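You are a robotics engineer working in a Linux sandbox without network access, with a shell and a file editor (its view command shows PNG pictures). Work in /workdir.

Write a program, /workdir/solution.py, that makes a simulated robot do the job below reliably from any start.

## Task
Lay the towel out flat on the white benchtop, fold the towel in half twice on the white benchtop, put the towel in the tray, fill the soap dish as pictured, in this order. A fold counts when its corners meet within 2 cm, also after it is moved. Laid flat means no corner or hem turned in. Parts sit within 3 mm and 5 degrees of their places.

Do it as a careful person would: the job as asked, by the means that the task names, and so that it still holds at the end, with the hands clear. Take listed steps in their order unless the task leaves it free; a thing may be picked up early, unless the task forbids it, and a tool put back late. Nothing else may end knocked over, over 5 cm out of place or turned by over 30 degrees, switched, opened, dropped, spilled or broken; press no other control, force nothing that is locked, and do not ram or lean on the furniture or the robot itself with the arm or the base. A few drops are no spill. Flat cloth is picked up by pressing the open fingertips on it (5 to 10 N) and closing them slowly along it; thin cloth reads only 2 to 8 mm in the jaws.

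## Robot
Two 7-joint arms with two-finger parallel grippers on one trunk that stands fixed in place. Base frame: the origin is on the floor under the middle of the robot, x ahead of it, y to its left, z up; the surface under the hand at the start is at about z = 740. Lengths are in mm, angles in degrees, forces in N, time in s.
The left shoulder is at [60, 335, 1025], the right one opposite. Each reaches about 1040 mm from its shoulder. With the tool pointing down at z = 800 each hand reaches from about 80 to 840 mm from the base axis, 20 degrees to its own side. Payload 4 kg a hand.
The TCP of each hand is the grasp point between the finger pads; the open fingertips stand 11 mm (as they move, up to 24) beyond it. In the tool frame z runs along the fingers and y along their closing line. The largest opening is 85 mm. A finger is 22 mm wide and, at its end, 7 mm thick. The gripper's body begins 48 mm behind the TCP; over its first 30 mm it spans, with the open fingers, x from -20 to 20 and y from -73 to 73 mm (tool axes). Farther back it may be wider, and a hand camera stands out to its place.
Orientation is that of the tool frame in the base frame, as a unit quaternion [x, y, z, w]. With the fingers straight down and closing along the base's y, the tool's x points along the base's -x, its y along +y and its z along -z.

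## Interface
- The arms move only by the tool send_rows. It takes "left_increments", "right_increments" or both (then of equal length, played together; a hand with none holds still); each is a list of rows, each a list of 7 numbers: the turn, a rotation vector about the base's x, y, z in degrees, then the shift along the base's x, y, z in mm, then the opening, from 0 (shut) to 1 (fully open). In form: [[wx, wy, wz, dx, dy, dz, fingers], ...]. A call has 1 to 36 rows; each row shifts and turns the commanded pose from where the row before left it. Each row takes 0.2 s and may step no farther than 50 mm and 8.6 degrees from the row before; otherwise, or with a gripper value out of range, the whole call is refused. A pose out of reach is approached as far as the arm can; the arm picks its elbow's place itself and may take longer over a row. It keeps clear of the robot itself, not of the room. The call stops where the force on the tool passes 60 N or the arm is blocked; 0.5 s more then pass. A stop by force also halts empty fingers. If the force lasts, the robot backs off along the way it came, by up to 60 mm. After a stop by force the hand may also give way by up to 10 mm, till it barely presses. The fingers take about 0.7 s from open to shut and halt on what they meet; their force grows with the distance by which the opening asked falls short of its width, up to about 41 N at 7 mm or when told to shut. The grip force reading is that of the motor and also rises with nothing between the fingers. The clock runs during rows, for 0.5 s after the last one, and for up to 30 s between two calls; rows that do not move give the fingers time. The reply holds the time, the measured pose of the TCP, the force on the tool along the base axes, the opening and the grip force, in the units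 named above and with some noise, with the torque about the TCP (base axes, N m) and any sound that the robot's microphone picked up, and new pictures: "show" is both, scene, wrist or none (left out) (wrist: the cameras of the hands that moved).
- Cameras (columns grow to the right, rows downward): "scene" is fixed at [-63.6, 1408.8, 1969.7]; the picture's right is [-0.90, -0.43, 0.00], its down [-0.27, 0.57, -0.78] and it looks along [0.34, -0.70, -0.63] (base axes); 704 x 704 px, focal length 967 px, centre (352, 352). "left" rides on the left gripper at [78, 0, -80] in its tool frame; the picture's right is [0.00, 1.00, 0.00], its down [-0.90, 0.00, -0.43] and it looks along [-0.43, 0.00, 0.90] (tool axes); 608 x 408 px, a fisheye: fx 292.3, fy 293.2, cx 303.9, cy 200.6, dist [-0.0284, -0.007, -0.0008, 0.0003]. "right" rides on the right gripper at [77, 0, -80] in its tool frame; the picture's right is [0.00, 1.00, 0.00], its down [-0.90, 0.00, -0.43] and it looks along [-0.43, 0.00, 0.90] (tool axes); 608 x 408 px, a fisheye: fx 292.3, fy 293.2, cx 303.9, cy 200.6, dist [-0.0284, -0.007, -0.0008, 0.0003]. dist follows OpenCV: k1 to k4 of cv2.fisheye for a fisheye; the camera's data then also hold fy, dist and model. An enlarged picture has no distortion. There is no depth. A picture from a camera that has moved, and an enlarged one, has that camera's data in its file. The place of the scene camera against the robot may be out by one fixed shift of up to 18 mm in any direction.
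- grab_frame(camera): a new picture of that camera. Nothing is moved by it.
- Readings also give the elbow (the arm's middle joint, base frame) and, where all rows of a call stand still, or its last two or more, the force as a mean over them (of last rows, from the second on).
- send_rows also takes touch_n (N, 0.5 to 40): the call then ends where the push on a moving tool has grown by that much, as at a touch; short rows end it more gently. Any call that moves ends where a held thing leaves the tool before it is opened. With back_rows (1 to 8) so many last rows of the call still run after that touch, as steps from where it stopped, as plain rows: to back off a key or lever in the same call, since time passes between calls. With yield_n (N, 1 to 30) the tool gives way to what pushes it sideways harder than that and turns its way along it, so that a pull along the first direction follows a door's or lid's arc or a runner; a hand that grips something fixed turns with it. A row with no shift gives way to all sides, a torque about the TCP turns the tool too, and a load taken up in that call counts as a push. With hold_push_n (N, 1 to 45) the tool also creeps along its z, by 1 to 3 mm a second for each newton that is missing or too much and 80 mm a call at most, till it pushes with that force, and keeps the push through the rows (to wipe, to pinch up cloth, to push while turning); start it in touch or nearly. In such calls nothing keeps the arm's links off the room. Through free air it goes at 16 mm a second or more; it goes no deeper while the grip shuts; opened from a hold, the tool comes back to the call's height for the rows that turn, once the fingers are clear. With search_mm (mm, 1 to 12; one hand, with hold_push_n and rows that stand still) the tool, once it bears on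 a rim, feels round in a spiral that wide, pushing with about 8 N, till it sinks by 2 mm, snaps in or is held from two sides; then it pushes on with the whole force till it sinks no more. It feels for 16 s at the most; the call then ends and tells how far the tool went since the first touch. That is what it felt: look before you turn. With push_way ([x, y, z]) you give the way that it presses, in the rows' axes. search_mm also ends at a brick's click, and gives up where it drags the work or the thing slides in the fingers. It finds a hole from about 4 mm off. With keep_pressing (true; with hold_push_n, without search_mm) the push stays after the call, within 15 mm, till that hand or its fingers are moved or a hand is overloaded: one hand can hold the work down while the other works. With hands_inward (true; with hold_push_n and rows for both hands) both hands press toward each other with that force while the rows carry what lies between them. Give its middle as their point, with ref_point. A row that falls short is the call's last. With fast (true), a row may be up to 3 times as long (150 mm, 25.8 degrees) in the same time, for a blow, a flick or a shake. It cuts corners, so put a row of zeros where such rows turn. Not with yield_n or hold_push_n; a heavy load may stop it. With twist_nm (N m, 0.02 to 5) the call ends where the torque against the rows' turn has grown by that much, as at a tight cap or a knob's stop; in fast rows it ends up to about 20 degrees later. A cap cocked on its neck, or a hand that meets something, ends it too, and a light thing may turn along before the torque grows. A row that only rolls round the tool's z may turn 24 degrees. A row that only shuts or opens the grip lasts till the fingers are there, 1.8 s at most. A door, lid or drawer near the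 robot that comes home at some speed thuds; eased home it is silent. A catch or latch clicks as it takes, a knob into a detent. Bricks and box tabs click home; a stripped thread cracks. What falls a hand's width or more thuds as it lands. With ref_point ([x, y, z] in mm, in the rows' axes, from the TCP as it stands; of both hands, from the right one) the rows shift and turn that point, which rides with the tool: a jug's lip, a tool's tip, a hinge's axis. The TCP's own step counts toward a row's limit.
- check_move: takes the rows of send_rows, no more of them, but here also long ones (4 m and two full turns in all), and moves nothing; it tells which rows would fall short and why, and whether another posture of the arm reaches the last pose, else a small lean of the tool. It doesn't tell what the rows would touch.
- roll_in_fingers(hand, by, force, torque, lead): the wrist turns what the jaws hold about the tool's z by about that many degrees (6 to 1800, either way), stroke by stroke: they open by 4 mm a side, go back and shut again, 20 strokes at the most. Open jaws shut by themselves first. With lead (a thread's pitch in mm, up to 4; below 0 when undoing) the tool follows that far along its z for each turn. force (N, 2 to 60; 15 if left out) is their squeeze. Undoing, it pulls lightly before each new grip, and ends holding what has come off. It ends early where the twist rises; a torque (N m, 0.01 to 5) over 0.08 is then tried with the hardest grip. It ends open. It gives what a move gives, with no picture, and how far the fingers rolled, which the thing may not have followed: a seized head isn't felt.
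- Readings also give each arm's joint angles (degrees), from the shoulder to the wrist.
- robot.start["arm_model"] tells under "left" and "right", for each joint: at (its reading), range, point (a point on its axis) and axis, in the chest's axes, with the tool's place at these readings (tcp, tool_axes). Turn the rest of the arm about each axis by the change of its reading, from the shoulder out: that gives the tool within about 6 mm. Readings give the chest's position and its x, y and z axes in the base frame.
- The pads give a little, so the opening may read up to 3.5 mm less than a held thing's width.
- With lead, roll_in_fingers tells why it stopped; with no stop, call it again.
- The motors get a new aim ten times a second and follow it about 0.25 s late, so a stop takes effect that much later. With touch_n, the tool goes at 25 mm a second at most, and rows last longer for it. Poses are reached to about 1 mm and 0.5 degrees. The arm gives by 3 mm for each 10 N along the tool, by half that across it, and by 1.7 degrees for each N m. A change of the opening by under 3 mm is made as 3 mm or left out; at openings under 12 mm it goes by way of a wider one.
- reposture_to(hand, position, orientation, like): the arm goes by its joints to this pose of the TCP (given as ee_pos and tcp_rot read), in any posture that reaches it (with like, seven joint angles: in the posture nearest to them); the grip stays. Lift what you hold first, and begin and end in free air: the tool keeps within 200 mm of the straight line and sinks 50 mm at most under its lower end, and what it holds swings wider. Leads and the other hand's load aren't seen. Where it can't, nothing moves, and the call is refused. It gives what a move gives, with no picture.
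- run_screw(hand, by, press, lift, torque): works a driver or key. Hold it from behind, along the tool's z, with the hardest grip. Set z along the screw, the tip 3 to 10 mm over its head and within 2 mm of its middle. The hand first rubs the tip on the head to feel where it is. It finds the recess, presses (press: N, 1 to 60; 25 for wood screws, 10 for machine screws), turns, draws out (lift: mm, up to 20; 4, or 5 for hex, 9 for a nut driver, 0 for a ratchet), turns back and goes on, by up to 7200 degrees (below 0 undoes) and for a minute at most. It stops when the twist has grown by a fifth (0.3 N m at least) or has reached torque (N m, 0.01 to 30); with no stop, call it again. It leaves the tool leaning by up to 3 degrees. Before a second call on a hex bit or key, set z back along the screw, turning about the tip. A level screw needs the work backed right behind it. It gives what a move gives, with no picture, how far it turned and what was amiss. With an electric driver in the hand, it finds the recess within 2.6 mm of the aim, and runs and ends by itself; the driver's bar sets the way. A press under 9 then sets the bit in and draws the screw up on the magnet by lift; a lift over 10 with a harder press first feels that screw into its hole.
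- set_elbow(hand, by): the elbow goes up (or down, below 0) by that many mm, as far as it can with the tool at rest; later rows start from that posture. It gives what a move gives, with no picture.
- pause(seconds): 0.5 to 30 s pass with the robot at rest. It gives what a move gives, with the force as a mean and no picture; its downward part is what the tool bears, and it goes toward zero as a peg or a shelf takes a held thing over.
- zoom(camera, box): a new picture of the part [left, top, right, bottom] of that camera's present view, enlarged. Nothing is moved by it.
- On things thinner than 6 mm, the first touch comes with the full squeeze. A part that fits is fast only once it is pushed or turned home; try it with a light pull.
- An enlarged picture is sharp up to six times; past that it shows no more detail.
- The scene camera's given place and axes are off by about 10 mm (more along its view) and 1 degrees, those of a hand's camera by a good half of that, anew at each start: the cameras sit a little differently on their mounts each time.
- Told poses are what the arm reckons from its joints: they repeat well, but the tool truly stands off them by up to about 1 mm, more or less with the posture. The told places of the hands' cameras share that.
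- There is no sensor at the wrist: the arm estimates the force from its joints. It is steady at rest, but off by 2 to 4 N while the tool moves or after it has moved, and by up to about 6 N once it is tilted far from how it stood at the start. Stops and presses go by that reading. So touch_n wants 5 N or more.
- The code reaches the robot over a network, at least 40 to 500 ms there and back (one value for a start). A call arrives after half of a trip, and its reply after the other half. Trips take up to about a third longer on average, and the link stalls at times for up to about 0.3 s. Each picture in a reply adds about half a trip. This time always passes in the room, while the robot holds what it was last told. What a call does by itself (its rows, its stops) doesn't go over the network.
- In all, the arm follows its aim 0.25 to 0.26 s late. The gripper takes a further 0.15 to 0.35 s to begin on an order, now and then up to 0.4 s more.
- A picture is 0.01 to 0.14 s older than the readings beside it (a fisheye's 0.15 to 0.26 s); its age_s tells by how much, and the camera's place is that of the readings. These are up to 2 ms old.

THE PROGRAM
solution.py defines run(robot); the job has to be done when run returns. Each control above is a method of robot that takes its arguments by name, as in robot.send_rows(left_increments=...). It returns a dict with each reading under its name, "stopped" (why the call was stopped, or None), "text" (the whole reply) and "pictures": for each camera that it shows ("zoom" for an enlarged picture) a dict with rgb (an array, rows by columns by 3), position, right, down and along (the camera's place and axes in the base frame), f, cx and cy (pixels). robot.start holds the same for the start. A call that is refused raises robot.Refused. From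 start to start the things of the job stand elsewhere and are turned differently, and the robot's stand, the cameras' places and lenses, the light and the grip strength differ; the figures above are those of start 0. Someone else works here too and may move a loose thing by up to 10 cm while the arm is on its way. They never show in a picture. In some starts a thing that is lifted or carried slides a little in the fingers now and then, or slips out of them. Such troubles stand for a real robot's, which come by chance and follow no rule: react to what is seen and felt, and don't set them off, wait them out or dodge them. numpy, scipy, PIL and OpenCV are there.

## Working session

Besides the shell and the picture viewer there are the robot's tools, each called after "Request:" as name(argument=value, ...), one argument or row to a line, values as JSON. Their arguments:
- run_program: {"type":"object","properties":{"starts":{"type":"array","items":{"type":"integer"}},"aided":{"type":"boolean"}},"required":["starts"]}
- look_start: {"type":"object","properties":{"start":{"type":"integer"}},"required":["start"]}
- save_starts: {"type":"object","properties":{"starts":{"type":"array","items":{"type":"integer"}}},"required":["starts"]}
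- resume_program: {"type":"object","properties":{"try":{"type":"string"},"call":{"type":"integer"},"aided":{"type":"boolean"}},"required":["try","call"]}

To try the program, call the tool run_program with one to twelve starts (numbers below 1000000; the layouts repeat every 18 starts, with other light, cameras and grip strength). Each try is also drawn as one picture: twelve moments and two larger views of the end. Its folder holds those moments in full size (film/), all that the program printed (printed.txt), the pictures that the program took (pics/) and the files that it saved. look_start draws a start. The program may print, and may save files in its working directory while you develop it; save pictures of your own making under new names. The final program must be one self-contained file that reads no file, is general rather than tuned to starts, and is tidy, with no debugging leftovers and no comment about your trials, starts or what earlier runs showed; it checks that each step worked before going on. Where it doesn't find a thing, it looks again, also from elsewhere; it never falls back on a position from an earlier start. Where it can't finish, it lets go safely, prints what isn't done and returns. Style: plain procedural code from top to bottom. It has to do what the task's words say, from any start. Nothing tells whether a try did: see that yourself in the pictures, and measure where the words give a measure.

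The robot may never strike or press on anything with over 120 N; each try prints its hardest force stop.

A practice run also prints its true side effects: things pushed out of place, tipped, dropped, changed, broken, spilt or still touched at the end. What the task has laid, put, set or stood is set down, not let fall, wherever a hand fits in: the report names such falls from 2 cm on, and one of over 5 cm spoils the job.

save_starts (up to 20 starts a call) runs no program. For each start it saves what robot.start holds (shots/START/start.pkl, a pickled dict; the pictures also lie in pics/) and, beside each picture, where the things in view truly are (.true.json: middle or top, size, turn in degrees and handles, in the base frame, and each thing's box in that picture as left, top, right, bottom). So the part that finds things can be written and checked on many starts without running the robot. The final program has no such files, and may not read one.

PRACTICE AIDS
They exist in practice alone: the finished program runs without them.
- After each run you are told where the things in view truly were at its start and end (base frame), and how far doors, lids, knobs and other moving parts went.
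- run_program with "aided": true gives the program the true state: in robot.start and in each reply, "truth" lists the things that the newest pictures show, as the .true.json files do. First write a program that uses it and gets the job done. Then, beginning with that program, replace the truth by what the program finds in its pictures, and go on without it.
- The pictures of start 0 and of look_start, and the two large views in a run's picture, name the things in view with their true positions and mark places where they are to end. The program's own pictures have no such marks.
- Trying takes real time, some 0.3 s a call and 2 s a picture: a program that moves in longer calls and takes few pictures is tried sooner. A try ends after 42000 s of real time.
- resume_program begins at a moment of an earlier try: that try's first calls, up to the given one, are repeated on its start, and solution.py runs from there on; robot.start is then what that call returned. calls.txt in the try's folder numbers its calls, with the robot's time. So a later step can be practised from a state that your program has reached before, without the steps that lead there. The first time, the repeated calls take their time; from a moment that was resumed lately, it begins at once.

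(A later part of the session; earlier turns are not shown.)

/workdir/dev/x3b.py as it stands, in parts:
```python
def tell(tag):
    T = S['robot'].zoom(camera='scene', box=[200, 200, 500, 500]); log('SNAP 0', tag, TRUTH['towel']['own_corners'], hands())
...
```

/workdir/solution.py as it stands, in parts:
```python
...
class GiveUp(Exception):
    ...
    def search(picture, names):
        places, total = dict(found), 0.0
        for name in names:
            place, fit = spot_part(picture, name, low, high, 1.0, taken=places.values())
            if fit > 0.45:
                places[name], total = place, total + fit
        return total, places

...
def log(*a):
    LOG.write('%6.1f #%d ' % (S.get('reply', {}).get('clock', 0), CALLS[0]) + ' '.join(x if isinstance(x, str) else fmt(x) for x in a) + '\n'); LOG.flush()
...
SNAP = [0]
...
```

```bash
cd /workdir && cat dev/folds.py dev/story.py dev/crop.py dev/build.sh dev/mock.py; python dev/folds.py 037
```

```text
import sys,re,glob,numpy as np
for d in sorted(glob.glob('runs/%s*'%sys.argv[1]),key=lambda s:int(s.split('start')[1])):
    on=False; out=[]
    for l in open(d+'/log.txt'):
        if '> fold_lengthwise' in l: on=True; out.append('\n  F1')
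        if '> untangle' in l or '> spread' in l or '> insert' in l or '> move_part' in l: on=False
        if not on: continue
        if '> fold_across' in l: out.append('F2')
        m=re.search(r'#(\d+) (pinch|sweep) .*L\(.*?,([-\d.]+)\) w([\d.]+).*R\(.*?,([-\d.]+)\) w([\d.]+)',l)
        if m: out.append('p(%s,%s)'%(m.group(4),m.group(6)) if m.group(2)=='pinch' else 'sw#%s(z%s w%s)'%(m.group(1),m.group(3),m.group(4)))
        m=re.search(r'(SNAP \d+ \w+|VIEW \d+ size \S+ gap \S+) (?:true )?(\(\(.*?\)\))',l)
        if m and any(o.startswith('sw') for o in out[len(out)-out[::-1].index('\n  F1'):]):
            C=np.array(eval(m.group(2))); D=np.linalg.norm(C[:,None,:2]-C[None,:,:2],axis=2); Z=C[np.argsort(-C[:,2])]
            out.append('\n      '+m.group(1).replace('size ','').replace('gap ','')+' MAX%d '%D.max()+' '.join('%d,%d,z%d'%(*(c-Z[3])[:2],c[2]-740) for c in Z))
    print(d[5:],' '.join(out))
import sys,re,glob,numpy as np
for run in sys.argv[1:]:
  for d in sorted(glob.glob('runs/%s*'%run)):
    out=[]; last=''
    for l in open(d+'/log.txt'):
        m=re.search(r'VIEW (\d+) size \((\S+),(\S+)\) gap (\S+) true (\(\(.*?\)\)) (\S+)',l)
        if m:
            C=np.array(eval(m.group(5))); o='v%s'%m.group(1)
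            if last in('fold_lengthwise','fold_across','put_in_tray','slide_towel'):
                o+='[%sx%s f%s '%m.group(2,3,4); D=np.linalg.norm(C[:,None,:2]-C[None,:,:2],axis=2)
                if last=='fold_lengthwise' or (last=='slide_towel' and D.max()>300):
                    P=[sorted(p,key=lambda c:-c[2]) for p in (sorted(C,key=lambda c:-c[1])[:2],sorted(C,key=lambda c:-c[1])[2:])]
                    o+=' '.join('%d,%d,z%d'%(*(p[0]-p[1])[:2],p[0][2]-740) for p in P)+']'
                else:
                    Z=C[np.argsort(-C[:,2])]; o+='MAX%d '%D.max()+' '.join('%d,%d,z%d'%(*(c-Z[3])[:2],c[2]-740) for c in Z[:3])+']'
            else: o+='(%s)'%m.group(6)
            out.append(o); last=''; continue
        m=re.search(r'#\d+ > (\w+)',l)
        if m:
            n=m.group(1)
            if n in('fold_lengthwise','fold_across','put_in_tray','slide_towel'): last=n
            s={'untangle':'U','spread':'S','fold_lengthwise':'\n   F1','fold_across':'F2','put_in_tray':'TRAY','slide_towel':'slide','insert_part':'i','move_part':'m'}.get(n)
            if s: out.append(s)
        m=re.search(r'!! (\w+) \w+\(.(.*?).\)',l)
        if m: out.append('!!'+m.group(2).replace('the ','').replace('hand did not get there: ','')[:42]+';')
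        if 'sits_in_dish' in l and 'False' in l: out.append('NOTSEEN')
    print(d[5:],' '.join(out))
import sys,pickle,cv2,numpy as np
# usage: crop.py RUN half scale cols k:v k:v ...
run,half,sc,cols=sys.argv[1],int(sys.argv[2]),float(sys.argv[3]),int(sys.argv[4]); out=[]
for a in sys.argv[5:]:
    k,v=a.split(':'); d=pickle.load(open(f'runs/{run}_start{k}/v{int(v):02d}.pkl','rb')); G=np.nan_to_num(d['view'].astype(np.float32)); low=d['low']
    im=(np.exp(np.stack([G[...,2]-G[...,1],G[...,2],G[...,2]+G[...,0]],-1))-10).clip(0,255).astype(np.uint8)
    T=d['truth']; c=np.array(T.get('centre',T.get('middle'))[:2]); P=cv2.copyMakeBorder(im,300,300,300,300,0); i,j=(c-low+300).astype(int)
    o=cv2.resize(P[i-half:i+half,j-half:j+half][::-1,::-1],None,fx=sc,fy=sc,interpolation=cv2.INTER_CUBIC)
    o=cv2.convertScaleAbs(o,alpha=190/max(1,np.percentile(o,90)))
    for q in T['own_corners']:
        p=(int((half-(q[1]-c[1]))*sc),int((half-(q[0]-c[0]))*sc)); cv2.circle(o,p,2,(255,0,0),-1); cv2.putText(o,'%d'%(q[2]-740),(p[0]+3,p[1]-3),0,.35,(255,0,0),1)
    cv2.putText(o,a,(3,16),0,.6,(0,0,255),2); out.append(o)
while len(out)%cols: out.append(np.zeros_like(out[0]))
cv2.imwrite('view/m.png',np.vstack([np.hstack(out[i:i+cols]) for i in range(0,len(out),cols)]))
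cat src/a_vision.py src/b_motion.py src/c_parts.py src/d_towel.py src/e_run.py ${1:+dev/dbg.py dev/$1.py} > solution.py
python -m pyflakes solution.py 2>/dev/null || python -c "import ast;ast.parse(open('solution.py').read())"
import pickle, json, sys, glob
src=''.join(open(f).read() for f in sorted(glob.glob('src/*.py')))
exec(src)
def log(*a): pass
def hands(): return ''
class Mock:
    class Refused(Exception): pass
    def __init__(s,k):
        s.start=pickle.load(open(f'shots/{k}/start.pkl','rb')); s.t=0; s.worst=0; s.near=999; s.lean=0; s.minx=999
        s.P={h:hand_pose(h,(400,300*SIDE[h],300),180) for h in HANDS}; s.w={h:85. for h in HANDS}
    def reply(s,stopped=None):
        r=dict(stopped=stopped,clock=s.t)
        for h in HANDS: r[h+'_ee_pos']=list(s.P[h][0]); r[h+'_tcp_rot']=list(s.P[h][1].as_quat()); r[h+'_width']=max(s.w[h],4); r[h+'_joint angles']=[0]*7
        return r
    def send_rows(s,**k):
        n=len(k.get('left_increments') or k.get('right_increments')); assert 1<=n<=36
        for i in range(n):
            s.t+=.2
            for h in HANDS:
                if h+'_increments' not in k: continue
                r=np.array(k[h+'_increments'][i]); assert length(r[:3])<=8.6 and length(r[3:6])<=50 and 0<=r[6]<=1,r
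                p,R=s.P[h]; p=p+r[3:6]; R=Rotation.from_rotvec(r[:3],degrees=True)*R; s.P[h]=(p,R); s.w[h]=85*r[6]
                wr=p-R.apply([0,0,310]); s.worst=max(s.worst,length(wr-SHOULDER[h])); s.lean=max(s.lean,np.degrees(np.arccos(-R.as_matrix()[2,2].clip(-1,1)))); s.minx=min(s.minx,wr[0])
                if 'touch_n' in k and r[5]<0 and (p+R.apply([0,0,finger_reach(s.w[h])]))[2]<BENCH+4: return s.reply('touch')
            seg=[[s.P[h][0]-s.P[h][1].apply([0,0,d]) for d in (0,100,200,310)] for h in HANDS]
            s.near=min(s.near,min(length(a-b) for a in seg[0] for b in seg[1]))
        s.t+=.5
        return s.reply()
def corner(p,a,b): return dict(point=np.array(p,float),legs=(along(a),along(b)),inward=unit(along(a)+along(b)),sure=1.)
def setup(k):
    T={t['name']:t for t in json.load(open(f'shots/{k}/pics/000_scene.true.json'))['things']}
    for f in ('left','right'): T.update({t['name']:t for t in json.load(open(f'shots/{k}/pics/000_{f}.true.json'))['things']})
    S.clear(); S['edge']=T['white benchtop']['top'][0]-375; m=Mock(k)
    S['towel at']='bench'; S.update(robot=m,reply=m.reply(),asked={h:85. for h in HANDS},parts={},fitted=[],held=None,drawn=-1); S['dish home']=vec(*T['soap dish']['centre'][:2])
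    S['tray']=(vec(*T['wash tray']['top'][:2]),wrap(T['wash tray']['yaw']+90,180)); S['left end']=float(tray_outline()[:,1].min()); S['right end']=T['white benchtop']['top'][1]-525
    return m,T
def rep(m,tag):
    o='%s r%.0f n%.0f l%.0f x%.0f'%(tag,m.worst,m.near,m.lean,m.minx); m.worst=0; m.near=999; m.lean=0; m.minx=999; return o
if __name__=='__main__':
  for k in range(18):
    m,T=setup(k); M=work_middle(); o=[]
    travel({h:parked(h) for h in HANDS})
    look=lambda: (grip(HANDS,40),clear_view(),travel({'right':(vec(M[0]-50,M[1],320),180,vec(-13,0),85,False)}))
    def rect(c,a,b,w):
        u=along(w); P=[c+u*i*b/2+across(u)*j*a/2 for i,j in ((1,1),(1,-1),(-1,-1),(-1,1))]
        return dict(middle=c,way=u,size=vec(a,b),corners=[corner(p,0,90) for p in P],outline=np.float32(P))
    see_tray=lambda:0; look(); rep(m,''); fold_lengthwise(rect(M+(15,-8),295,390,93)); o.append(rep(m,'f1')); look(); rep(m,''); slide_strip(rect(M+(90,-8),160,405,93)); o.append(rep(m,'sl')); P=folding_place(); l,mg=folding_leans(P)
    o.append('dx%d dy%d %s m%d'%(P[0]-S['edge']-92,S['left end']-220-P[1],list(l.values()),mg))
    look(); rep(m,''); fold_across(rect(P,155,400,91)); o.append(rep(m,'f2')); c=P-(0,98)
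    look(); rep(m,''); put_in_tray(rect(c,158,205,92))
    if S['towel at']=='bench':
        o.append('slid'); c=c+(0,1.4*(length(c+(45,-36)-SHOULDER['left'][:2])-700)+25); look(); put_in_tray(rect(c,158,205,92))
    o.append(rep(m,S['towel at']))
    print(k,' | '.join(o),int(m.t))
037_start0 
  F1 p(5.2,6.0) F2 p(5.2,6.8) sw#177(z12.0 w16.8) 
      SNAP 0 before16 MAX82 60,-56,z36 8,3,z20 6,1,z11 0,0,z9 sw#183(z24.2 w85.2) 
      SNAP 1 before45 MAX92 34,-79,z38 0,7,z21 6,5,z14 0,0,z9 sw#187(z21.3 w86.0) 
      VIEW 13 (169,221) 0.86 MAX97 35,-83,z37 -5,6,z21 3,5,z15 0,0,z10 
      VIEW 14 (170,221) 0.86 MAX97 35,-83,z37 -5,6,z21 3,5,z15 0,0,z10 sw#198(z12.2 w9.2) 
      SNAP 2 before16 MAX103 -59,-6,z33 13,-80,z29 -55,-10,z26 0,0,z16 sw#200(z12.8 w85.6) sw#203(z12.7 w14.0) 
      SNAP 3 before16 MAX100 62,-56,z29 -9,15,z23 -5,10,z19 0,0,z15 sw#205(z13.7 w86.0) sw#208(z13.5 w12.4) 
      SNAP 4 before16 MAX99 -75,66,z44 -69,47,z35 -73,61,z32 0,0,z18 sw#214(z19.9 w86.0) 
      SNAP 5 before45 MAX107 57,-83,z22 3,10,z17 7,-1,z12 0,0,z9 sw#218(z21.2 w86.0) 
      VIEW 15 (186,201) 0.80 MAX107 46,-85,z24 -10,7,z16 -2,-4,z14 0,0,z9 
  F1 p(6.0,6.0) F2 p(6.4,7.2)
037_start1 
  F1 p(4.8,5.6) F2 p(11.2,12.8) sw#129(z11.2 w21.6) 
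      SNAP 0 before16 MAX45 30,-21,z28 43,-16,z22 36,-11,z9 0,0,z8 sw#135(z21.2 w85.6) 
      SNAP 1 before45 MAX77 4,-10,z31 18,-8,z30 -57,12,z9 0,0,z9 sw#139(z20.7 w84.0) 
      VIEW 9 (171,198) 0.91 MAX80 8,-9,z30 20,-9,z27 -58,11,z10 0,0,z9
037_start2 
  F1 p(6.0,6.4) F2 p(6.8,12.8)
037_start3 
  F1 p(6.5,6.8) F2 p(9.9,7.1) sw#250(z11.8 w20.7) 
      SNAP 0 before16 MAX14 -2,2,z19 8,-9,z17 3,-10,z12 0,0,z8 sw#256(z21.5 w86.4) 
      SNAP 1 before45 MAX19 8,-1,z28 16,-11,z25 10,-12,z15 0,0,z9 sw#260(z22.8 w84.3) 
      VIEW 19 (206,212) 0.81 MAX19 8,2,z27 17,-10,z22 10,-12,z15 0,0,z10 
  F1 p(7.5,4.1)
037_start4 
  F1 p(8.4,5.6) F2 p(8.4,7.2)
037_start5 
  F1 p(4.9,4.1) F2 p(8.9,8.1) 
  F1 p(5.9,5.9) F2 p(8.9,8.4)
037_start6 
  F1 p(3.9,6.3) F2 p(8.4,5.7) sw#183(z11.1 w16.8) 
      SNAP 0 before16 MAX16 -5,9,z22 7,-2,z18 1,-4,z13 0,0,z8 sw#189(z27.3 w85.2) 
      SNAP 1 before45 MAX12 4,1,z30 9,-8,z24 2,-7,z13 0,0,z9 sw#193(z20.7 w85.5) 
      VIEW 12 (178,198) 0.88 MAX16 13,-4,z27 12,-12,z21 3,-9,z15 0,0,z9 
  F1 p(3.9,6.9) F2 p(8.4,5.7) sw#311(z8.0 w12.9) 
      SNAP 2 before16 MAX182 -140,113,z26 -3,-7,z10 -5,-5,z4 0,0,z3 sw#313(z11.5 w85.2) sw#316(z7.2 w14.1) 
      SNAP 3 before16 MAX176 -138,104,z27 1,-5,z8 3,6,z3 0,0,z3 sw#318(z10.3 w85.2) sw#321(z6.9 w14.1) 
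      VIEW 23 (165,185) 0.79 MAX194 189,44,z21 172,51,z20 182,43,z19 0,0,z14
037_start7 
  F1 p(6.5,5.7) F2 p(8.4,11.6) sw#132(z11.1 w18.1) 
      SNAP 0 before16 MAX12 7,-6,z26 12,-3,z17 1,-2,z13 0,0,z8 sw#138(z21.8 w85.3) 
      SNAP 1 before45 MAX35 -1,-11,z22 9,0,z15 -26,0,z9 0,0,z9 sw#142(z22.4 w85.3) 
      VIEW 8 (179,210) 0.88 MAX12 3,-1,z27 12,2,z24 5,0,z14 0,0,z9
037_start8 
  F1 p(5.6,4.0) F2 p(8.5,7.2) sw#170(z11.2 w17.6) 
      SNAP 0 before16 MAX19 14,-13,z30 14,-6,z21 6,3,z16 0,0,z9 sw#176(z22.9 w85.7) 
      SNAP 1 before45 MAX11 6,-9,z33 8,-5,z27 4,2,z16 0,0,z10 sw#180(z22.4 w84.1) 
      VIEW 12 (172,200) 0.90 MAX9 5,-6,z30 8,-5,z25 4,2,z16 0,0,z10
037_start9 
  F1 p(5.3,4.8) F2 p(7.1,4.8) sw#187(z6.9 w14.8) 
      SNAP 0 before16 MAX190 -140,129,z34 -5,20,z4 3,15,z3 0,0,z3 sw#189(z5.9 w85.7) sw#192(z7.0 w17.2) 
      SNAP 1 before16 MAX185 141,107,z25 133,106,z25 152,106,z20 0,0,z9 sw#198(z15.7 w86.0) 
      SNAP 2 before45 MAX206 137,112,z14 166,123,z9 146,113,z9 0,0,z9 sw#202(z16.2 w83.1) 
      VIEW 9 (182,188) 0.83 MAX208 135,117,z15 170,121,z9 143,118,z9 0,0,z9 
  F1 p(4.1,4.1) F2 p(5.3,5.6) sw#353(z9.9 w16.0) 
      SNAP 3 before16 MAX19 8,16,z31 4,8,z13 2,-3,z9 0,0,z2 sw#355(z10.5 w86.4) sw#358(z10.4 w20.1) 
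      SNAP 4 before16 MAX12 -1,6,z35 -3,6,z22 4,-4,z14 0,0,z9 sw#364(z21.1 w85.7) 
      SNAP 5 before45 MAX66 31,-28,z37 34,-50,z17 35,-57,z15 0,0,z8 sw#368(z22.0 w85.7) 
      VIEW 24 (175,205) 0.90 MAX59 31,-27,z28 32,-48,z19 28,-52,z14 0,0,z10
037_start12 
  F1 p(5.9,5.9) F2 p(10.5,6.3)
037_start16 
  F1 p(3.6,4.0) F2 p(8.8,7.6) sw#155(z10.8 w18.0) 
      SNAP 0 before16 MAX13 -10,-5,z23 -2,-1,z15 3,-5,z14 0,0,z10 sw#161(z27.1 w85.2) 
      SNAP 1 before45 MAX56 -8,14,z19 6,14,z11 -40,-18,z10 0,0,z9 sw#165(z28.6 w85.2) 
      VIEW 10 (183,212) 0.83 MAX61 -11,10,z19 6,10,z11 -43,-27,z9 0,0,z9 
  F1 p(6.4,5.2) F2 p(8.0,7.2) sw#307(z11.1 w19.2) 
      SNAP 2 before16 MAX16 16,-2,z25 12,1,z19 9,-1,z14 0,0,z13 sw#313(z27.6 w85.2) 
      SNAP 3 before45 MAX23 10,4,z21 -12,-3,z13 5,5,z13 0,0,z10 sw#317(z24.2 w85.2) 
      VIEW 23 (173,199) 0.82 MAX21 6,5,z22 3,6,z12 -12,-6,z9 0,0,z9
```

```bash
cd /workdir && python dev/story.py 037 | cut -c1-260 | head -150
```

```text
037_start0 m m m v0(0.28) U v1(0.29) v2(0.39) v3(0.45) v4(0.59) S v5(0.76) U v6(0.53) v7(0.57) S v8(1.00) 
   F1 v9[153x412 f0.93 3,-12,z13 -75,-6,z20] slide v10[150x410 f0.94 3,-12,z13 -77,-2,z18] F2 v11[153x203 f0.96 MAX74 -4,-4,z19 -74,-8,z14 -3,-8,z7] TRAY v12[154x212 f0.89 MAX74 -4,-4,z19 -74,-8,z14 -3,-8,z7] v13(0.24) TRAY v14[170x221 f0.86 MAX97 35,-83,z37 -
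   F1 v21[154x407 f0.94 1,-13,z9 -3,-14,z9] slide v22[149x409 f0.96 1,-14,z9 -3,-14,z9] F2 v23[176x214 f0.84 MAX36 -35,5,z28 -26,-16,z18 -3,-13,z10] m i i i i !!lid is not seen in fingers; NOTSEEN i
037_start1 m m m v0(0.29) U v1(0.35) v2(0.42) S v3(1.00) 
   F1 v4[156x411 f0.93 7,-14,z14 -3,-7,z9] slide v5[152x411 f0.94 7,-14,z14 -3,-8,z9] F2 v6[156x205 f0.94 MAX13 -2,5,z32 3,-5,z21 -2,-8,z9] TRAY slide v7[156x204 f0.94 MAX13 -2,5,z31 3,-5,z21 -2,-8,z9] TRAY v8[155x207 f0.95 MAX13 -2,5,z31 3,-5,z21 -2,-8,z9] v9
037_start12 m m !!loofah is not in fingers; m m v0(0.27) U v1(0.36) v2(0.35) v3(0.52) S v4(0.98) S v5(0.99) 
   F1 v6[153x412 f0.95 5,-12,z11 -1,-5,z9] slide v7[152x413 f0.95 5,-13,z12 -2,-5,z8] F2 !!left out of reach; !!left out of reach;
037_start16 m m m m v0(0.28) U v1(0.40) v2(0.45) v3(0.54) S v4(0.92) S v5(0.97) 
   F1 v6[159x405 f0.93 -7,-15,z16 2,7,z11] slide v7[161x404 f0.93 -7,-14,z16 2,7,z10] F2 v8[170x210 f0.89 MAX15 -3,12,z21 -7,-3,z17 0,6,z9] TRAY v9[171x218 f0.88 MAX15 -3,12,z21 -7,-3,z17 0,6,z9] v10(0.24) U v11(0.46) v12(0.56) S v13(0.95) U v14(0.44) v15(0.34
   F1 v19[153x410 f0.93 2,-12,z13 -3,-14,z7] slide v20[150x411 f0.95 2,-13,z13 -4,-15,z8] F2 v21[152x208 f0.96 MAX19 -2,-13,z29 -2,-19,z18 -5,-14,z10] TRAY v22[153x216 f0.95 MAX19 -2,-13,z29 -2,-19,z18 -5,-14,z10] v23(0.21) m i i i i
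037_start2 m m m m v0(0.28) U v1(0.32) v2(0.46) v3(0.46) S v4(0.86) S v5(0.98) 
   F1 v6[154x404 f0.95 11,-17,z8 -3,-1,z13] slide v7[156x404 f0.94 11,-17,z8 -5,-1,z12] F2 !!left out of reach; !!left out of reach;
037_start3 m m m m v0(0.27) U !!left stopped in row 4 (left han; v1(0.29) U v2(0.19) v3(0.31) v4(0.45) !!right hand does not hold towel; v5(0.24) U v6(0.35) v7(0.44) v8(0.54) v9(0.58) U v10(0.45) v11(0.59) S v12(0.94) S v13(0.98) 
   F1 v14[161x411 f0.94 -7,-19,z17 -14,0,z20] slide v15[164x412 f0.94 -10,-19,z16 -14,0,z20] F2 v16[169x208 f0.93 MAX13 -2,-1,z26 -12,-7,z17 -13,-2,z9] TRAY slide v17[167x205 f0.94 MAX12 -1,-1,z25 -11,-6,z16 -12,-1,z9] TRAY v18[172x211 f0.81 MAX12 -1,-1,z25 -1
   F1 v25[156x409 f0.92 -8,-4,z15 0,-9,z8] slide v26[165x407 f0.81 -9,-1,z15 -2,-9,z8] m i i i i
037_start4 m m m v0(0.27) U v1(0.40) v2(0.47) S v3(0.98) 
   F1 v4[151x409 f0.95 6,-16,z11 -3,-11,z8] slide v5[151x410 f0.95 4,-16,z11 -4,-11,z9] F2 !!left out of reach; !!left out of reach;
037_start5 m !!dish is not in fingers; m m m v0(0.28) U v1(0.53) v2(0.49) S v3(0.99) 
   F1 v4[154x409 f0.93 5,-15,z9 -3,-11,z4] slide v5[149x410 f0.95 6,-16,z9 4,10,z3] F2 !!left out of reach; v6[218x234 f0.68 MAX219 59,203,z33 45,215,z3 3,11,z3] U v7(0.40) v8(0.40) v9(0.33) v10(0.43) S v11(0.57) U v12(0.45) v13(0.58) S v14(0.96) S v15(0.93) S
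   F1 v17[155x410 f0.92 4,-11,z11 -1,-13,z6] slide v18[151x414 f0.93 4,-11,z11 -3,-12,z7] F2 !!left out of reach; !!left out of reach;
037_start6 m m !!lid is not in fingers; m m m v0(0.32) U v1(0.30) v2(0.43) v3(0.53) v4(0.57) S v5(0.97) S v6(0.98) 
   F1 v7[154x410 f0.95 3,-17,z14 -5,1,z16] slide v8[158x410 f0.94 1,-17,z14 -6,1,z16] F2 v9[162x206 f0.95 MAX12 0,9,z28 -1,-3,z20 -6,-1,z10] TRAY slide v10[161x204 f0.95 MAX13 2,10,z27 0,-3,z19 -5,0,z10] TRAY v11[161x210 f0.95 MAX13 2,10,z27 0,-3,z19 -5,0,z10]
   F1 v19[159x412 f0.92 10,-7,z9 -2,-8,z8] slide v20[157x411 f0.93 10,-7,z9 -3,-8,z8] F2 v21[163x215 f0.92 MAX224 -157,149,z24 1,-10,z23 -3,-8,z7] TRAY v22[164x223 f0.92 MAX224 -157,149,z24 1,-10,z23 -3,-8,z7] !!left out of reach; v23(0.17) m i i i !!soap is n
037_start7 m m !!grid is not in fingers; m m v0(0.28) U v1(0.48) v2(0.49) S v3(0.96) 
   F1 v4[157x413 f0.91 4,-6,z9 -6,-9,z5] slide v5[151x412 f0.94 4,-7,z9 -6,-9,z5] F2 v6[157x211 f0.91 MAX11 -5,1,z29 -6,-10,z27 -6,-9,z8] TRAY v7[159x215 f0.82 MAX11 -5,1,z29 -6,-10,z27 -6,-9,z8] v8(0.25) U !!left hand does not hold towel; v9(0.26) U v10(0.26)
037_start8 m m m m v0(0.32) U v1(0.39) v2(0.38) v3(0.39) U v4(0.46) v5(0.54) S v6(0.89) S v7(0.98) 
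   F1 v8[152x409 f0.95 7,-18,z7 2,0,z10] slide v9[155x409 f0.94 7,-18,z8 1,0,z11] F2 v10[158x205 f0.94 MAX7 -4,0,z31 -3,-7,z16 1,-1,z11] TRAY v11[159x210 f0.94 MAX7 -4,0,z31 -3,-7,z16 1,-1,z11] v12(0.24) m i i !!loofah is not in fingers; NOTSEEN i i i
037_start9 m m m m !!loofah is not in fingers; m !!loofah is not in fingers; m !!loofah is not in fingers; m !!loofah is not in fingers; m m v0(0.29) U v1(0.42) v2(0.52) v3(0.63) S v4(0.98) 
   F1 v5[154x409 f0.95 5,-2,z10 0,-12,z7] slide v6[154x406 f0.96 5,-3,z10 1,-12,z7] F2 v7[166x219 f0.90 MAX237 2,-13,z28 -156,164,z24 1,-11,z8] TRAY v8[167x180 f0.92 MAX237 2,-13,z28 -156,164,z24 1,-11,z8] v9(0.21) U v10(0.24) v11(0.18) v12(0.24) v13(0.39) v14
   F1 v20[155x406 f0.93 0,-15,z10 -1,-11,z12] slide v21[150x405 f0.94 1,-15,z9 -1,-11,z12] F2 v22[160x211 f0.93 MAX31 12,18,z26 3,-2,z14 -1,-11,z10] TRAY v23[156x180 f0.95 MAX31 12,18,z26 3,-2,z14 -1,-11,z10] v24(0.25) m i i !!loofah is not in fingers; NOTSEEN
```

```bash
cd /workdir && python - <<'E'
import cv2,numpy as np
rows=[]
for pair in (((8,0),(8,1),(3,0),(3,1)),((7,0),(7,1),(16,0),(16,1)),((1,0),(1,1),(9,4),(9,5))):
    rows.append(np.hstack([cv2.resize(cv2.imread(f'runs/037_start{k}/s{s:02d}.jpg'),(440,440)) for k,s in pair]))
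cv2.imwrite('view/m.png',np.vstack(rows))
E
```

```text
(no output)
```

View /workdir/view/m.png

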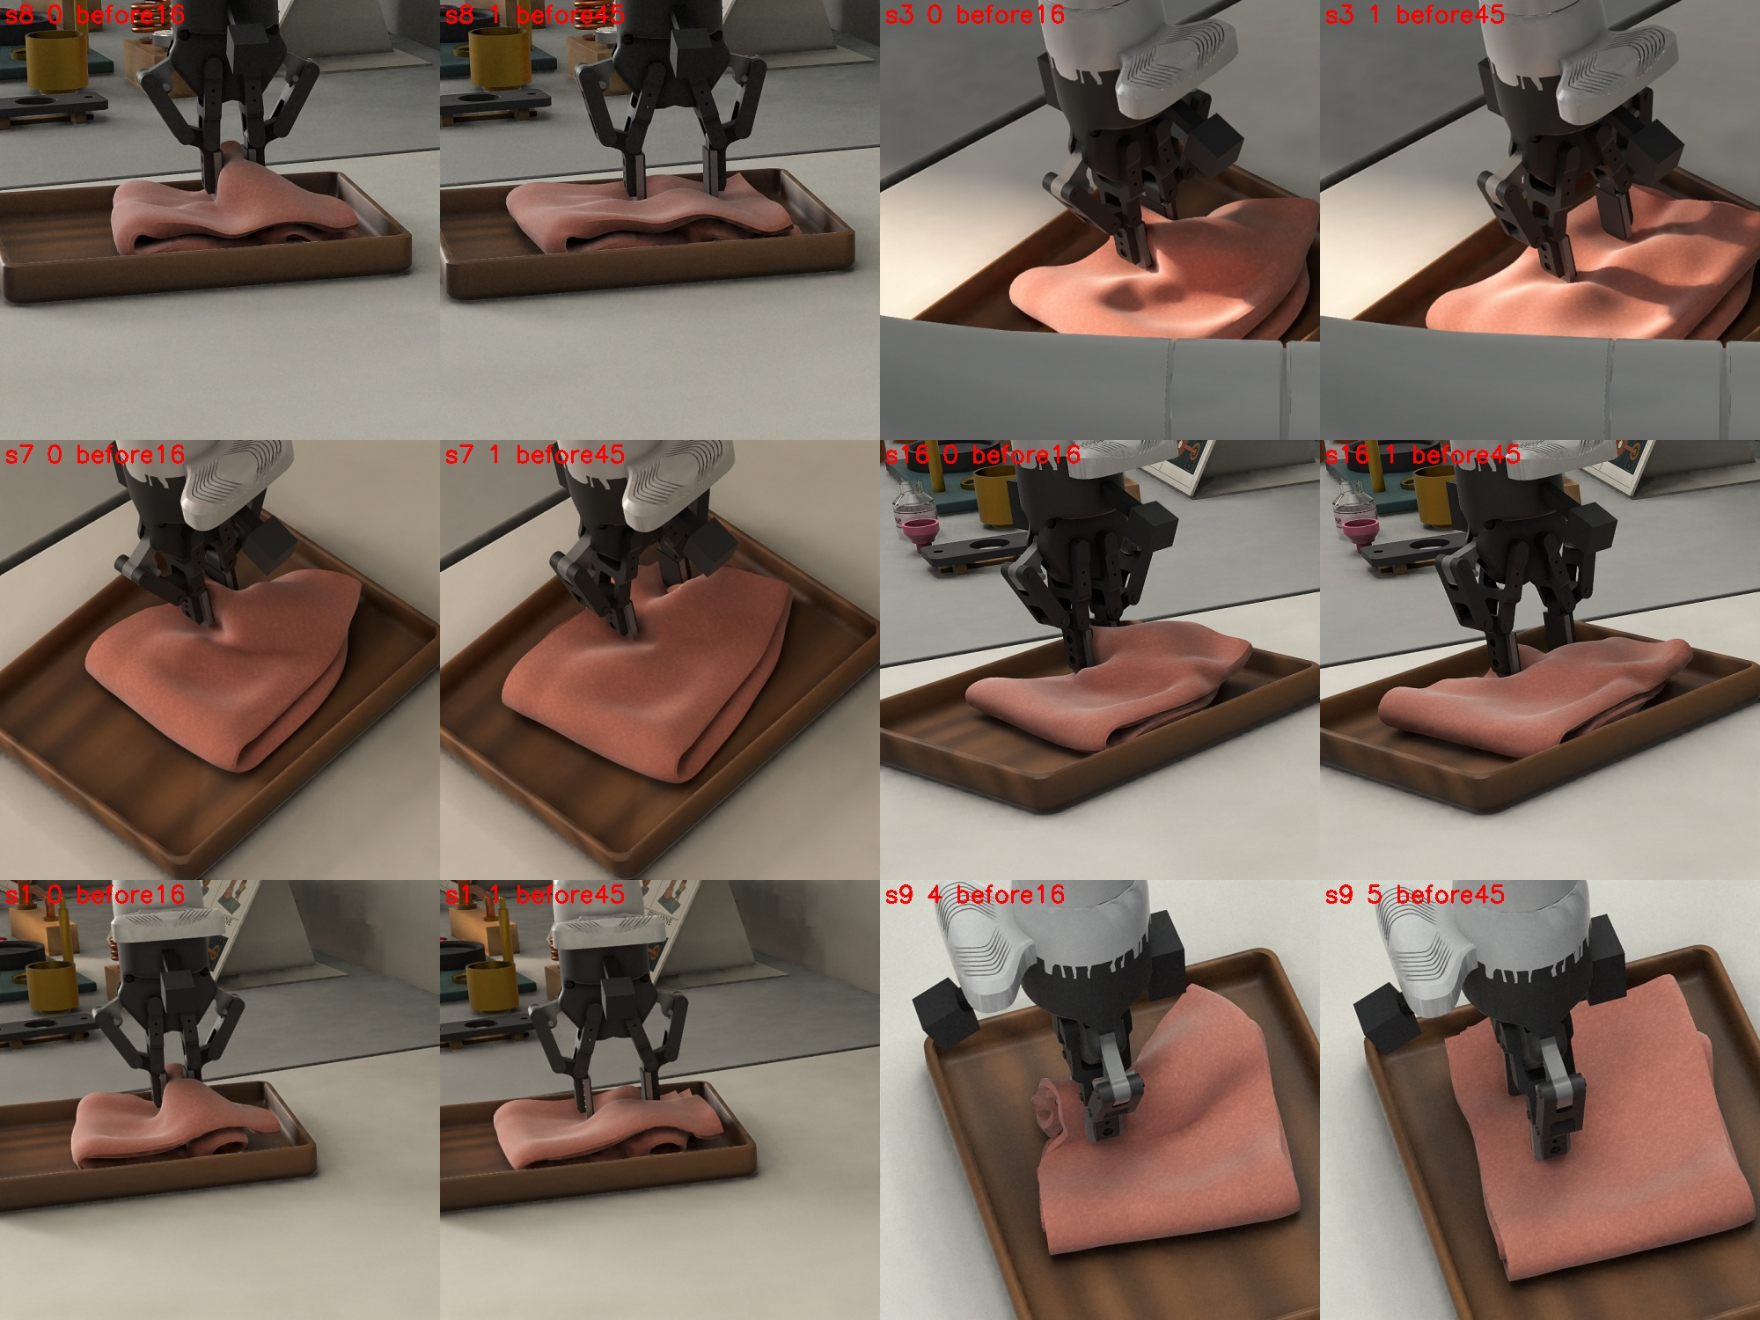

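```bash
cd /workdir && for r in 028 029 030 031 032 033 034 035 036; do d=$(ls -d runs/${r}_*|head -1); echo "=== $d"; python - "$d" <<'E'
import sys,re,numpy as np
d=sys.argv[1]
s=open(d+'/solution.py').read(); i=s.find('def tell'); t=s[i:] if i>0 else s[-1500:]
t=t[t.find('\n',t.find('\n')+1)+1:]
print(t[:2300] if d[5:8] in('029','031','033','034') else '')
for l in open(d+'/log.txt'):
    m=re.search(r'(SNAP \d+ \w+|VIEW \d+ size \S+ gap \S+) (?:true )?(\(\(.*?\)\))',l)
    if m:
        C=np.array(eval(m.group(2))); D=np.linalg.norm(C[:,None,:2]-C[None,:,:2],axis=2); Z=C[np.argsort(-C[:,2])]
        if D.max()<300: print('   ',m.group(1),'MAX%d '%D.max()+' '.join('%d,%d,z%d'%(*(c-Z[3])[:2],c[2]-740) for c in Z))
E
done 2>&1 | cut -c1-230
```

```text
=== runs/028_start7

    SNAP 0 hang MAX31 18,10,z381 13,8,z376 27,-16,z32 0,0,z10
    SNAP 1 landing MAX209 6,209,z239 1,206,z234 27,15,z5 0,0,z3
    VIEW 2 size (160,216) gap 0.93 MAX29 19,17,z30 22,-6,z18 26,14,z4 0,0,z3
=== runs/029_start7
def shear(towel, tilt, stroke, press):
    way = -towel['way'] * np.sign(towel['way'][1]); out = across(way)
    ends = [line_end(towel, line_end(towel, towel['middle'] + s * way * 165, out) - out * 22, s * way) for s in (-1, 1)]
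    pinch({'left': (ends[0] + way * 25, 270 + heading(way), 42, way * 16)}, 20); tell('pinched')
    p = tip_of('left')
    move({'left': [(*crease_pose(vec(*(p[:2] + way * 4), 22), way, 90 + 180 * round(wrap(yaw_of('left') - heading(way) - 90) / 180), 0, tilt), None)]}, 15)
    press_on('right', ends[1] - way * 40, 270 + heading(way), 20); tell('pressed')
    shift(['right'], vec(*way * stroke, 0), step=4, hold_push_n=press, push_way=DOWN); snap('stroked', 130)
    shift(['right'], vec(0, 0, 80), step=20); tell('lifted')
    move({'left': [(*hand_pose('left', vec(*(p[:2]), 10), yaw_of('left')), None)]}, 15)
    move({'left': [(pose('left')[0] + vec(*way * -16, 0), None, 42)]}, rows=5, rest=1)
    shift(['left'], vec(*way * -8, 70), step=20)
def run(robot):
    restore(robot, 7)
    try:
        t = see_towel(); shear(t, 0, 20, 5)
        t = see_towel(); shear(t, 45, 20, 5)
        t = see_towel()
    except Exception as e:
        log(repr(e), hands(), S['reply']['left_joint angles'], S['reply']['right_joint angles']); print(repr(e))

=== runs/030_start7

=== runs/031_start7
def ends(towel):
    cs = sorted(four_corners(towel), key=lambda c: c['point'][0])
    near, far = ({h: max(pair, key=lambda c: SIDE[h] * c['point'][1]) for h in HANDS} for pair in (cs[:2], cs[2:]))
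    return near, far
def fold_a(towel, short=16, shear=9):
    near, far = ends(towel)
    hem = unit(near['left']['point'] - near['right']['point']); fhem = unit(far['left']['point'] - far['right']['point']); way = -across(fhem)
    pinch({h: corner_spot(h, near[h], -SIDE[h] * hem) for h in HANDS}, 25, {h: vec(-15, 0) for h in HANDS})
    start = {h: tip_of(h)[:2] for h in HANDS}; yaw = {h: yaw_of(h) for h in HANDS}
    end = {h: far[h]['point'] - SIDE[h] * fhem * 39 - way * short - fhem * shear for h in HANDS}
    def st(share, height): return {h: (vec(*(start[h] + (end[h] - start[h]) * share), height), yaw[h]) for h in HANDS}
    carry([st(.04, 40), st(.25, 100), st(.5, 125)], 25); snap('top', 130)
    carry([st(.78, 85), st(.95, 35), st(1, 14)], 20); snap('landed', 130)
    release(HANDS, 1)
def fold_b(towel, short=40, shear=9):
    near, far = ends(towel)
    hem = unit(near['left']['point'] - near['right']['point']); fhem = unit(far['left']['point'] - far['right']['point']); way = -across(fhem)
    spots = {}
    for h in HANDS:
        p = near[h]['point'] - SIDE[h] * hem * 18 + way * 22
        spots[h] = (p, yaw_to_close(h, p, way), 36, way * 14)
    pinch(spots, 20)
    start = {h: tip_of(h)[:2] for h in HANDS}; yaw = {h: yaw_of(h) for h in HANDS}
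    end = {h: far[h]['point'] - SIDE[h] * fhem * 18 - way * short - fhem * shear for h in HANDS}
    def st(share, height): return {h: [(*hand_pose(h, vec(*(start[h] + (end[h] - start[h]) * s), z), yaw[h], level=True), None) for s, z in zip(share, height)] for h in HANDS}
    move(st((.04, .25, .5), (40, 95, 115)), 25); snap('top', 130)
    move(st((.75, .95, 1), (80, 35, 16)), 20); snap('landed', 130)
    grip(HANDS, 34, rows=5, rest=1); shift(HANDS, vec(0, 0, 60), step=12)
def run(robot):
    restore(robot, 7)
    try:
        t = see_towel(); MODE(t)
        t = see_towel()
    except Exception as e:
        log(repr(e), hands(), S['reply']['left_joint angles'], S['reply']['right_joint angles']); print(repr(e))
MODE=fold_b

=== runs/032_start7

    SNAP 1 landed MAX153 -79,123,z24 -1,27,z24 -2,-10,z11 0,0,z4
    VIEW 3 size (154,211) gap 0.94 MAX152 -1,-7,z25 -81,121,z24 -3,-10,z11 0,0,z3
=== runs/033_start7
def ends(towel):
    cs = sorted(four_corners(towel), key=lambda c: c['point'][0])
    near, far = ({h: max(pair, key=lambda c: SIDE[h] * c['point'][1])['point'] for h in HANDS} for pair in (cs[:2], cs[2:]))
    return near, far
def turn_over(starts, goals, way, leans, yaws, width, tilt=0):
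    pinch({h: (starts[h] + way * (4 + width / 2), yaws[h], width, way * (width / 2 - 4)) for h in HANDS}, 20, leans)
    starts = {h: tip_of(h)[:2] for h in HANDS}
    top = 0.45 * length(goals['left'] - starts['left']) + 10
    def st(*pts): return {h: [(*hand_pose(h, vec(*(starts[h] + (goals[h] - starts[h]) * s), z), yaws[h], leans[h] + way * tilt * s, level=not tilt), None) for s, z in pts] for h in HANDS}
    move(st((.04, 40), (.25, .8 * top), (.5, top)), 25); check_holds(HANDS)
    move(st((.75, .7 * top), (.95, 38), (1, 18)), 20); snap('landed', 110)
    grip(HANDS, width - 2, rows=5, rest=1)
    move({h: [(pose(h)[0] - pose(h)[1].apply([0, 0, 60]), None, None)] for h in HANDS}, 12)
    move({h: [(pose(h)[0] + vec(-40, 40 * SIDE[h], 50), None, None)] for h in HANDS})
def fold1(towel, short=45, shear=7, slack=0):
    near, far = ends(towel)
    hem = unit(near['left'] - near['right']); fhem = unit(far['left'] - far['right']); way = -across(fhem)
    span = length(near['left'] - near['right']) - 36 - slack
    starts = {h: near[h] - SIDE[h] * hem * 18 for h in HANDS}
    goals = {h: (far['left'] + far['right']) / 2 + fhem * (SIDE[h] * span / 2 - shear) - way * short for h in HANDS}
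    turn_over(starts, goals, way, {h: vec(0, 0) for h in HANDS}, {h: yaw_to_close(h, starts[h], way) for h in HANDS}, 36)
def slide2(towel):
    way = towel['way'] * np.sign(towel['way'][1])
    places = {h: towel['middle'] + SIDE[h] * way * 140 for h in HANDS}
    goals = {h: folding_place() + (0, SIDE[h] * 140) for h in HANDS}
    yaws = {h: yaw_to_close(h, places[h], way) for h in HANDS}
    travel({h: (vec(*places[h], 25), yaws[h], lean_at(h, places[h]), 70, True) for h in HANDS}, clear=75)
    for h in HANDS: shift([h], vec(0, 0, -29), step=5, touch_n=6)
    spin = Rotation.from_euler('z', 90 - heading(way), degrees=True)
    move({h: [(pose(h)[0] + vec(*(goals[h] - places[h]), 0), spin * pose(h)[1], None)] for h in HANDS}, step=12, hold_push_n=5, push_way=DOWN)
    shift(HANDS, vec(0, 
    SNAP 0 landed MAX183 -73,161,z42 0,58,z20 -3,-9,z12 0,0,z4
    VIEW 1 size (152,220) gap 0.93 MAX193 -71,166,z41 1,-14,z13 -3,-9,z9 0,0,z3
    SNAP 1 diag8 MAX139 -26,124,z42 -6,-14,z13 -3,-8,z4 0,0,z2
    SNAP 0 free MAX185 -56,161,z42 1,-15,z14 -3,-9,z9 0,0,z3
    SNAP 2 diag15 MAX132 -10,118,z41 -3,-14,z14 -3,-8,z4 0,0,z2
    SNAP 0 free MAX174 -46,153,z42 3,-14,z14 -2,-8,z9 0,0,z3
    SNAP 3 long8 MAX126 -35,110,z43 -2,-12,z19 -2,-8,z9 0,0,z2
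    SNAP 0 free MAX182 -44,160,z43 2,-17,z16 -2,-9,z9 0,0,z3
    SNAP 4 long15 MAX129 -34,109,z43 0,-16,z16 -2,-9,z9 0,0,z2
    SNAP 0 free MAX183 -41,162,z43 3,-16,z17 -2,-9,z9 0,0,z3
    VIEW 2 size (150,217) gap 0.93 MAX183 -41,162,z43 3,-16,z17 -2,-9,z9 0,0,z3
=== runs/034_start7
def trial(inset, width, tilt, press, mode='outer'):
    C = np.array(TRUTH['towel']['own_corners']); T1 = C[0][:2] + (2, 2); way = vec(0, -1)
    place = vec(T1[0] - 17, T1[1]) + way * (inset + width / 2)
    slide = way * (width / 2 - 4) * (1 if mode == 'outer' else -1 if mode == 'inner' else 0)
    lean = vec(-15, 0) - way * tilt
    travel({'right': (vec(*place, 22), 180, lean, width, False)}, clear=45)
    shift(['right'], vec(0, 0, -26), step=5, touch_n=6)
    p = pose('right')[0]
    if move({'right': [(p + vec(*slide, 0), None, 0)]}, rows=7, rest=2, hold_push_n=press, push_way=DOWN): grip(['right'], 0, rows=2, rest=2)
    w0 = width_of('right'); z0 = tip_of('right')[2]
    shift(['right'], vec(0, -12, 45), step=20); snap('i%d w%d t%d p%d %s' % (inset, width, tilt, press, mode), 35)
    C = np.array(TRUTH['towel']['own_corners']); log('RESULT', inset, width, tilt, press, mode, 'w', w0, width_of('right'), 'z', z0, 'T1', C[0] - tip_of('right') - (0, 0, 740), 'T2', C[3] - tip_of('right') - (0, 0, 740))
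    shift(['right'], vec(0, 12, -41), step=20)
    move({'right': [(pose('right')[0] - vec(*slide, 0), None, width)]}, rows=5, rest=1)
    shift(['right'], vec(0, 0, 40), step=20); tell('free')
def run(robot):
    restore(robot, 7)
    try:
        t = see_towel()
        for v in ((3, 42, 3, 8), (3, 42, 0, 13), (-3, 42, 5, 8), (3, 54, 3, 12), (16, 42, 0, 13), (16, 56, 0, 12), (-3, 42, 5, 8, 'inner'), (3, 42, 3, 12, 'both'), (3, 42, 6, 12)): trial(*v)
    except Exception as e:
        log(repr(e), hands(), S['reply']['left_joint angles'], S['reply']['right_joint angles']); print(repr(e))

=== runs/035_start7

    SNAP 0 landed MAX59 -5,45,z37 -9,49,z19 -3,-10,z13 0,0,z4
    VIEW 1 size (155,207) gap 0.94 MAX27 -1,17,z32 2,4,z24 -2,-10,z11 0,0,z3
    SNAP 1 diag16 MAX19 6,15,z46 4,4,z25 -5,-1,z13 0,0,z3
    SNAP 0 free MAX22 -4,21,z27 -3,10,z22 -7,-1,z9 0,0,z4
    SNAP 2 long16 MAX10 -9,-5,z48 -2,-6,z35 -3,0,z19 0,0,z6
    SNAP 0 free MAX24 0,23,z24 -1,9,z18 -4,-1,z13 0,0,z7
    SNAP 3 diag8 MAX20 7,6,z41 1,-1,z29 -10,-5,z16 0,0,z3
    SNAP 0 free MAX25 -4,21,z25 -6,9,z19 -13,-3,z13 0,0,z7
    SNAP 4 cross16 MAX23 7,17,z29 -3,-4,z27 2,6,z27 0,0,z8
    SNAP 0 free MAX24 7,16,z21 4,5,z16 -6,-5,z9 0,0,z4
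    VIEW 2 size (154,197) gap 0.94 MAX24 7,16,z21 4,5,z16 -6,-5,z9 0,0,z4
=== runs/036_start7

    VIEW 1 size (155,206) gap 0.95 MAX15 -3,6,z34 -1,-7,z24 -3,-9,z10 0,0,z3
    VIEW 2 size (156,212) gap 0.91 MAX15 -3,6,z34 -1,-7,z24 -3,-9,z10 0,0,z3
    SNAP 0 landed MAX17 -7,0,z23 10,2,z17 6,2,z12 0,0,z8
    VIEW 3 size (171,200) gap 0.89 MAX19 -11,6,z25 8,4,z22 6,3,z15 0,0,z9
```

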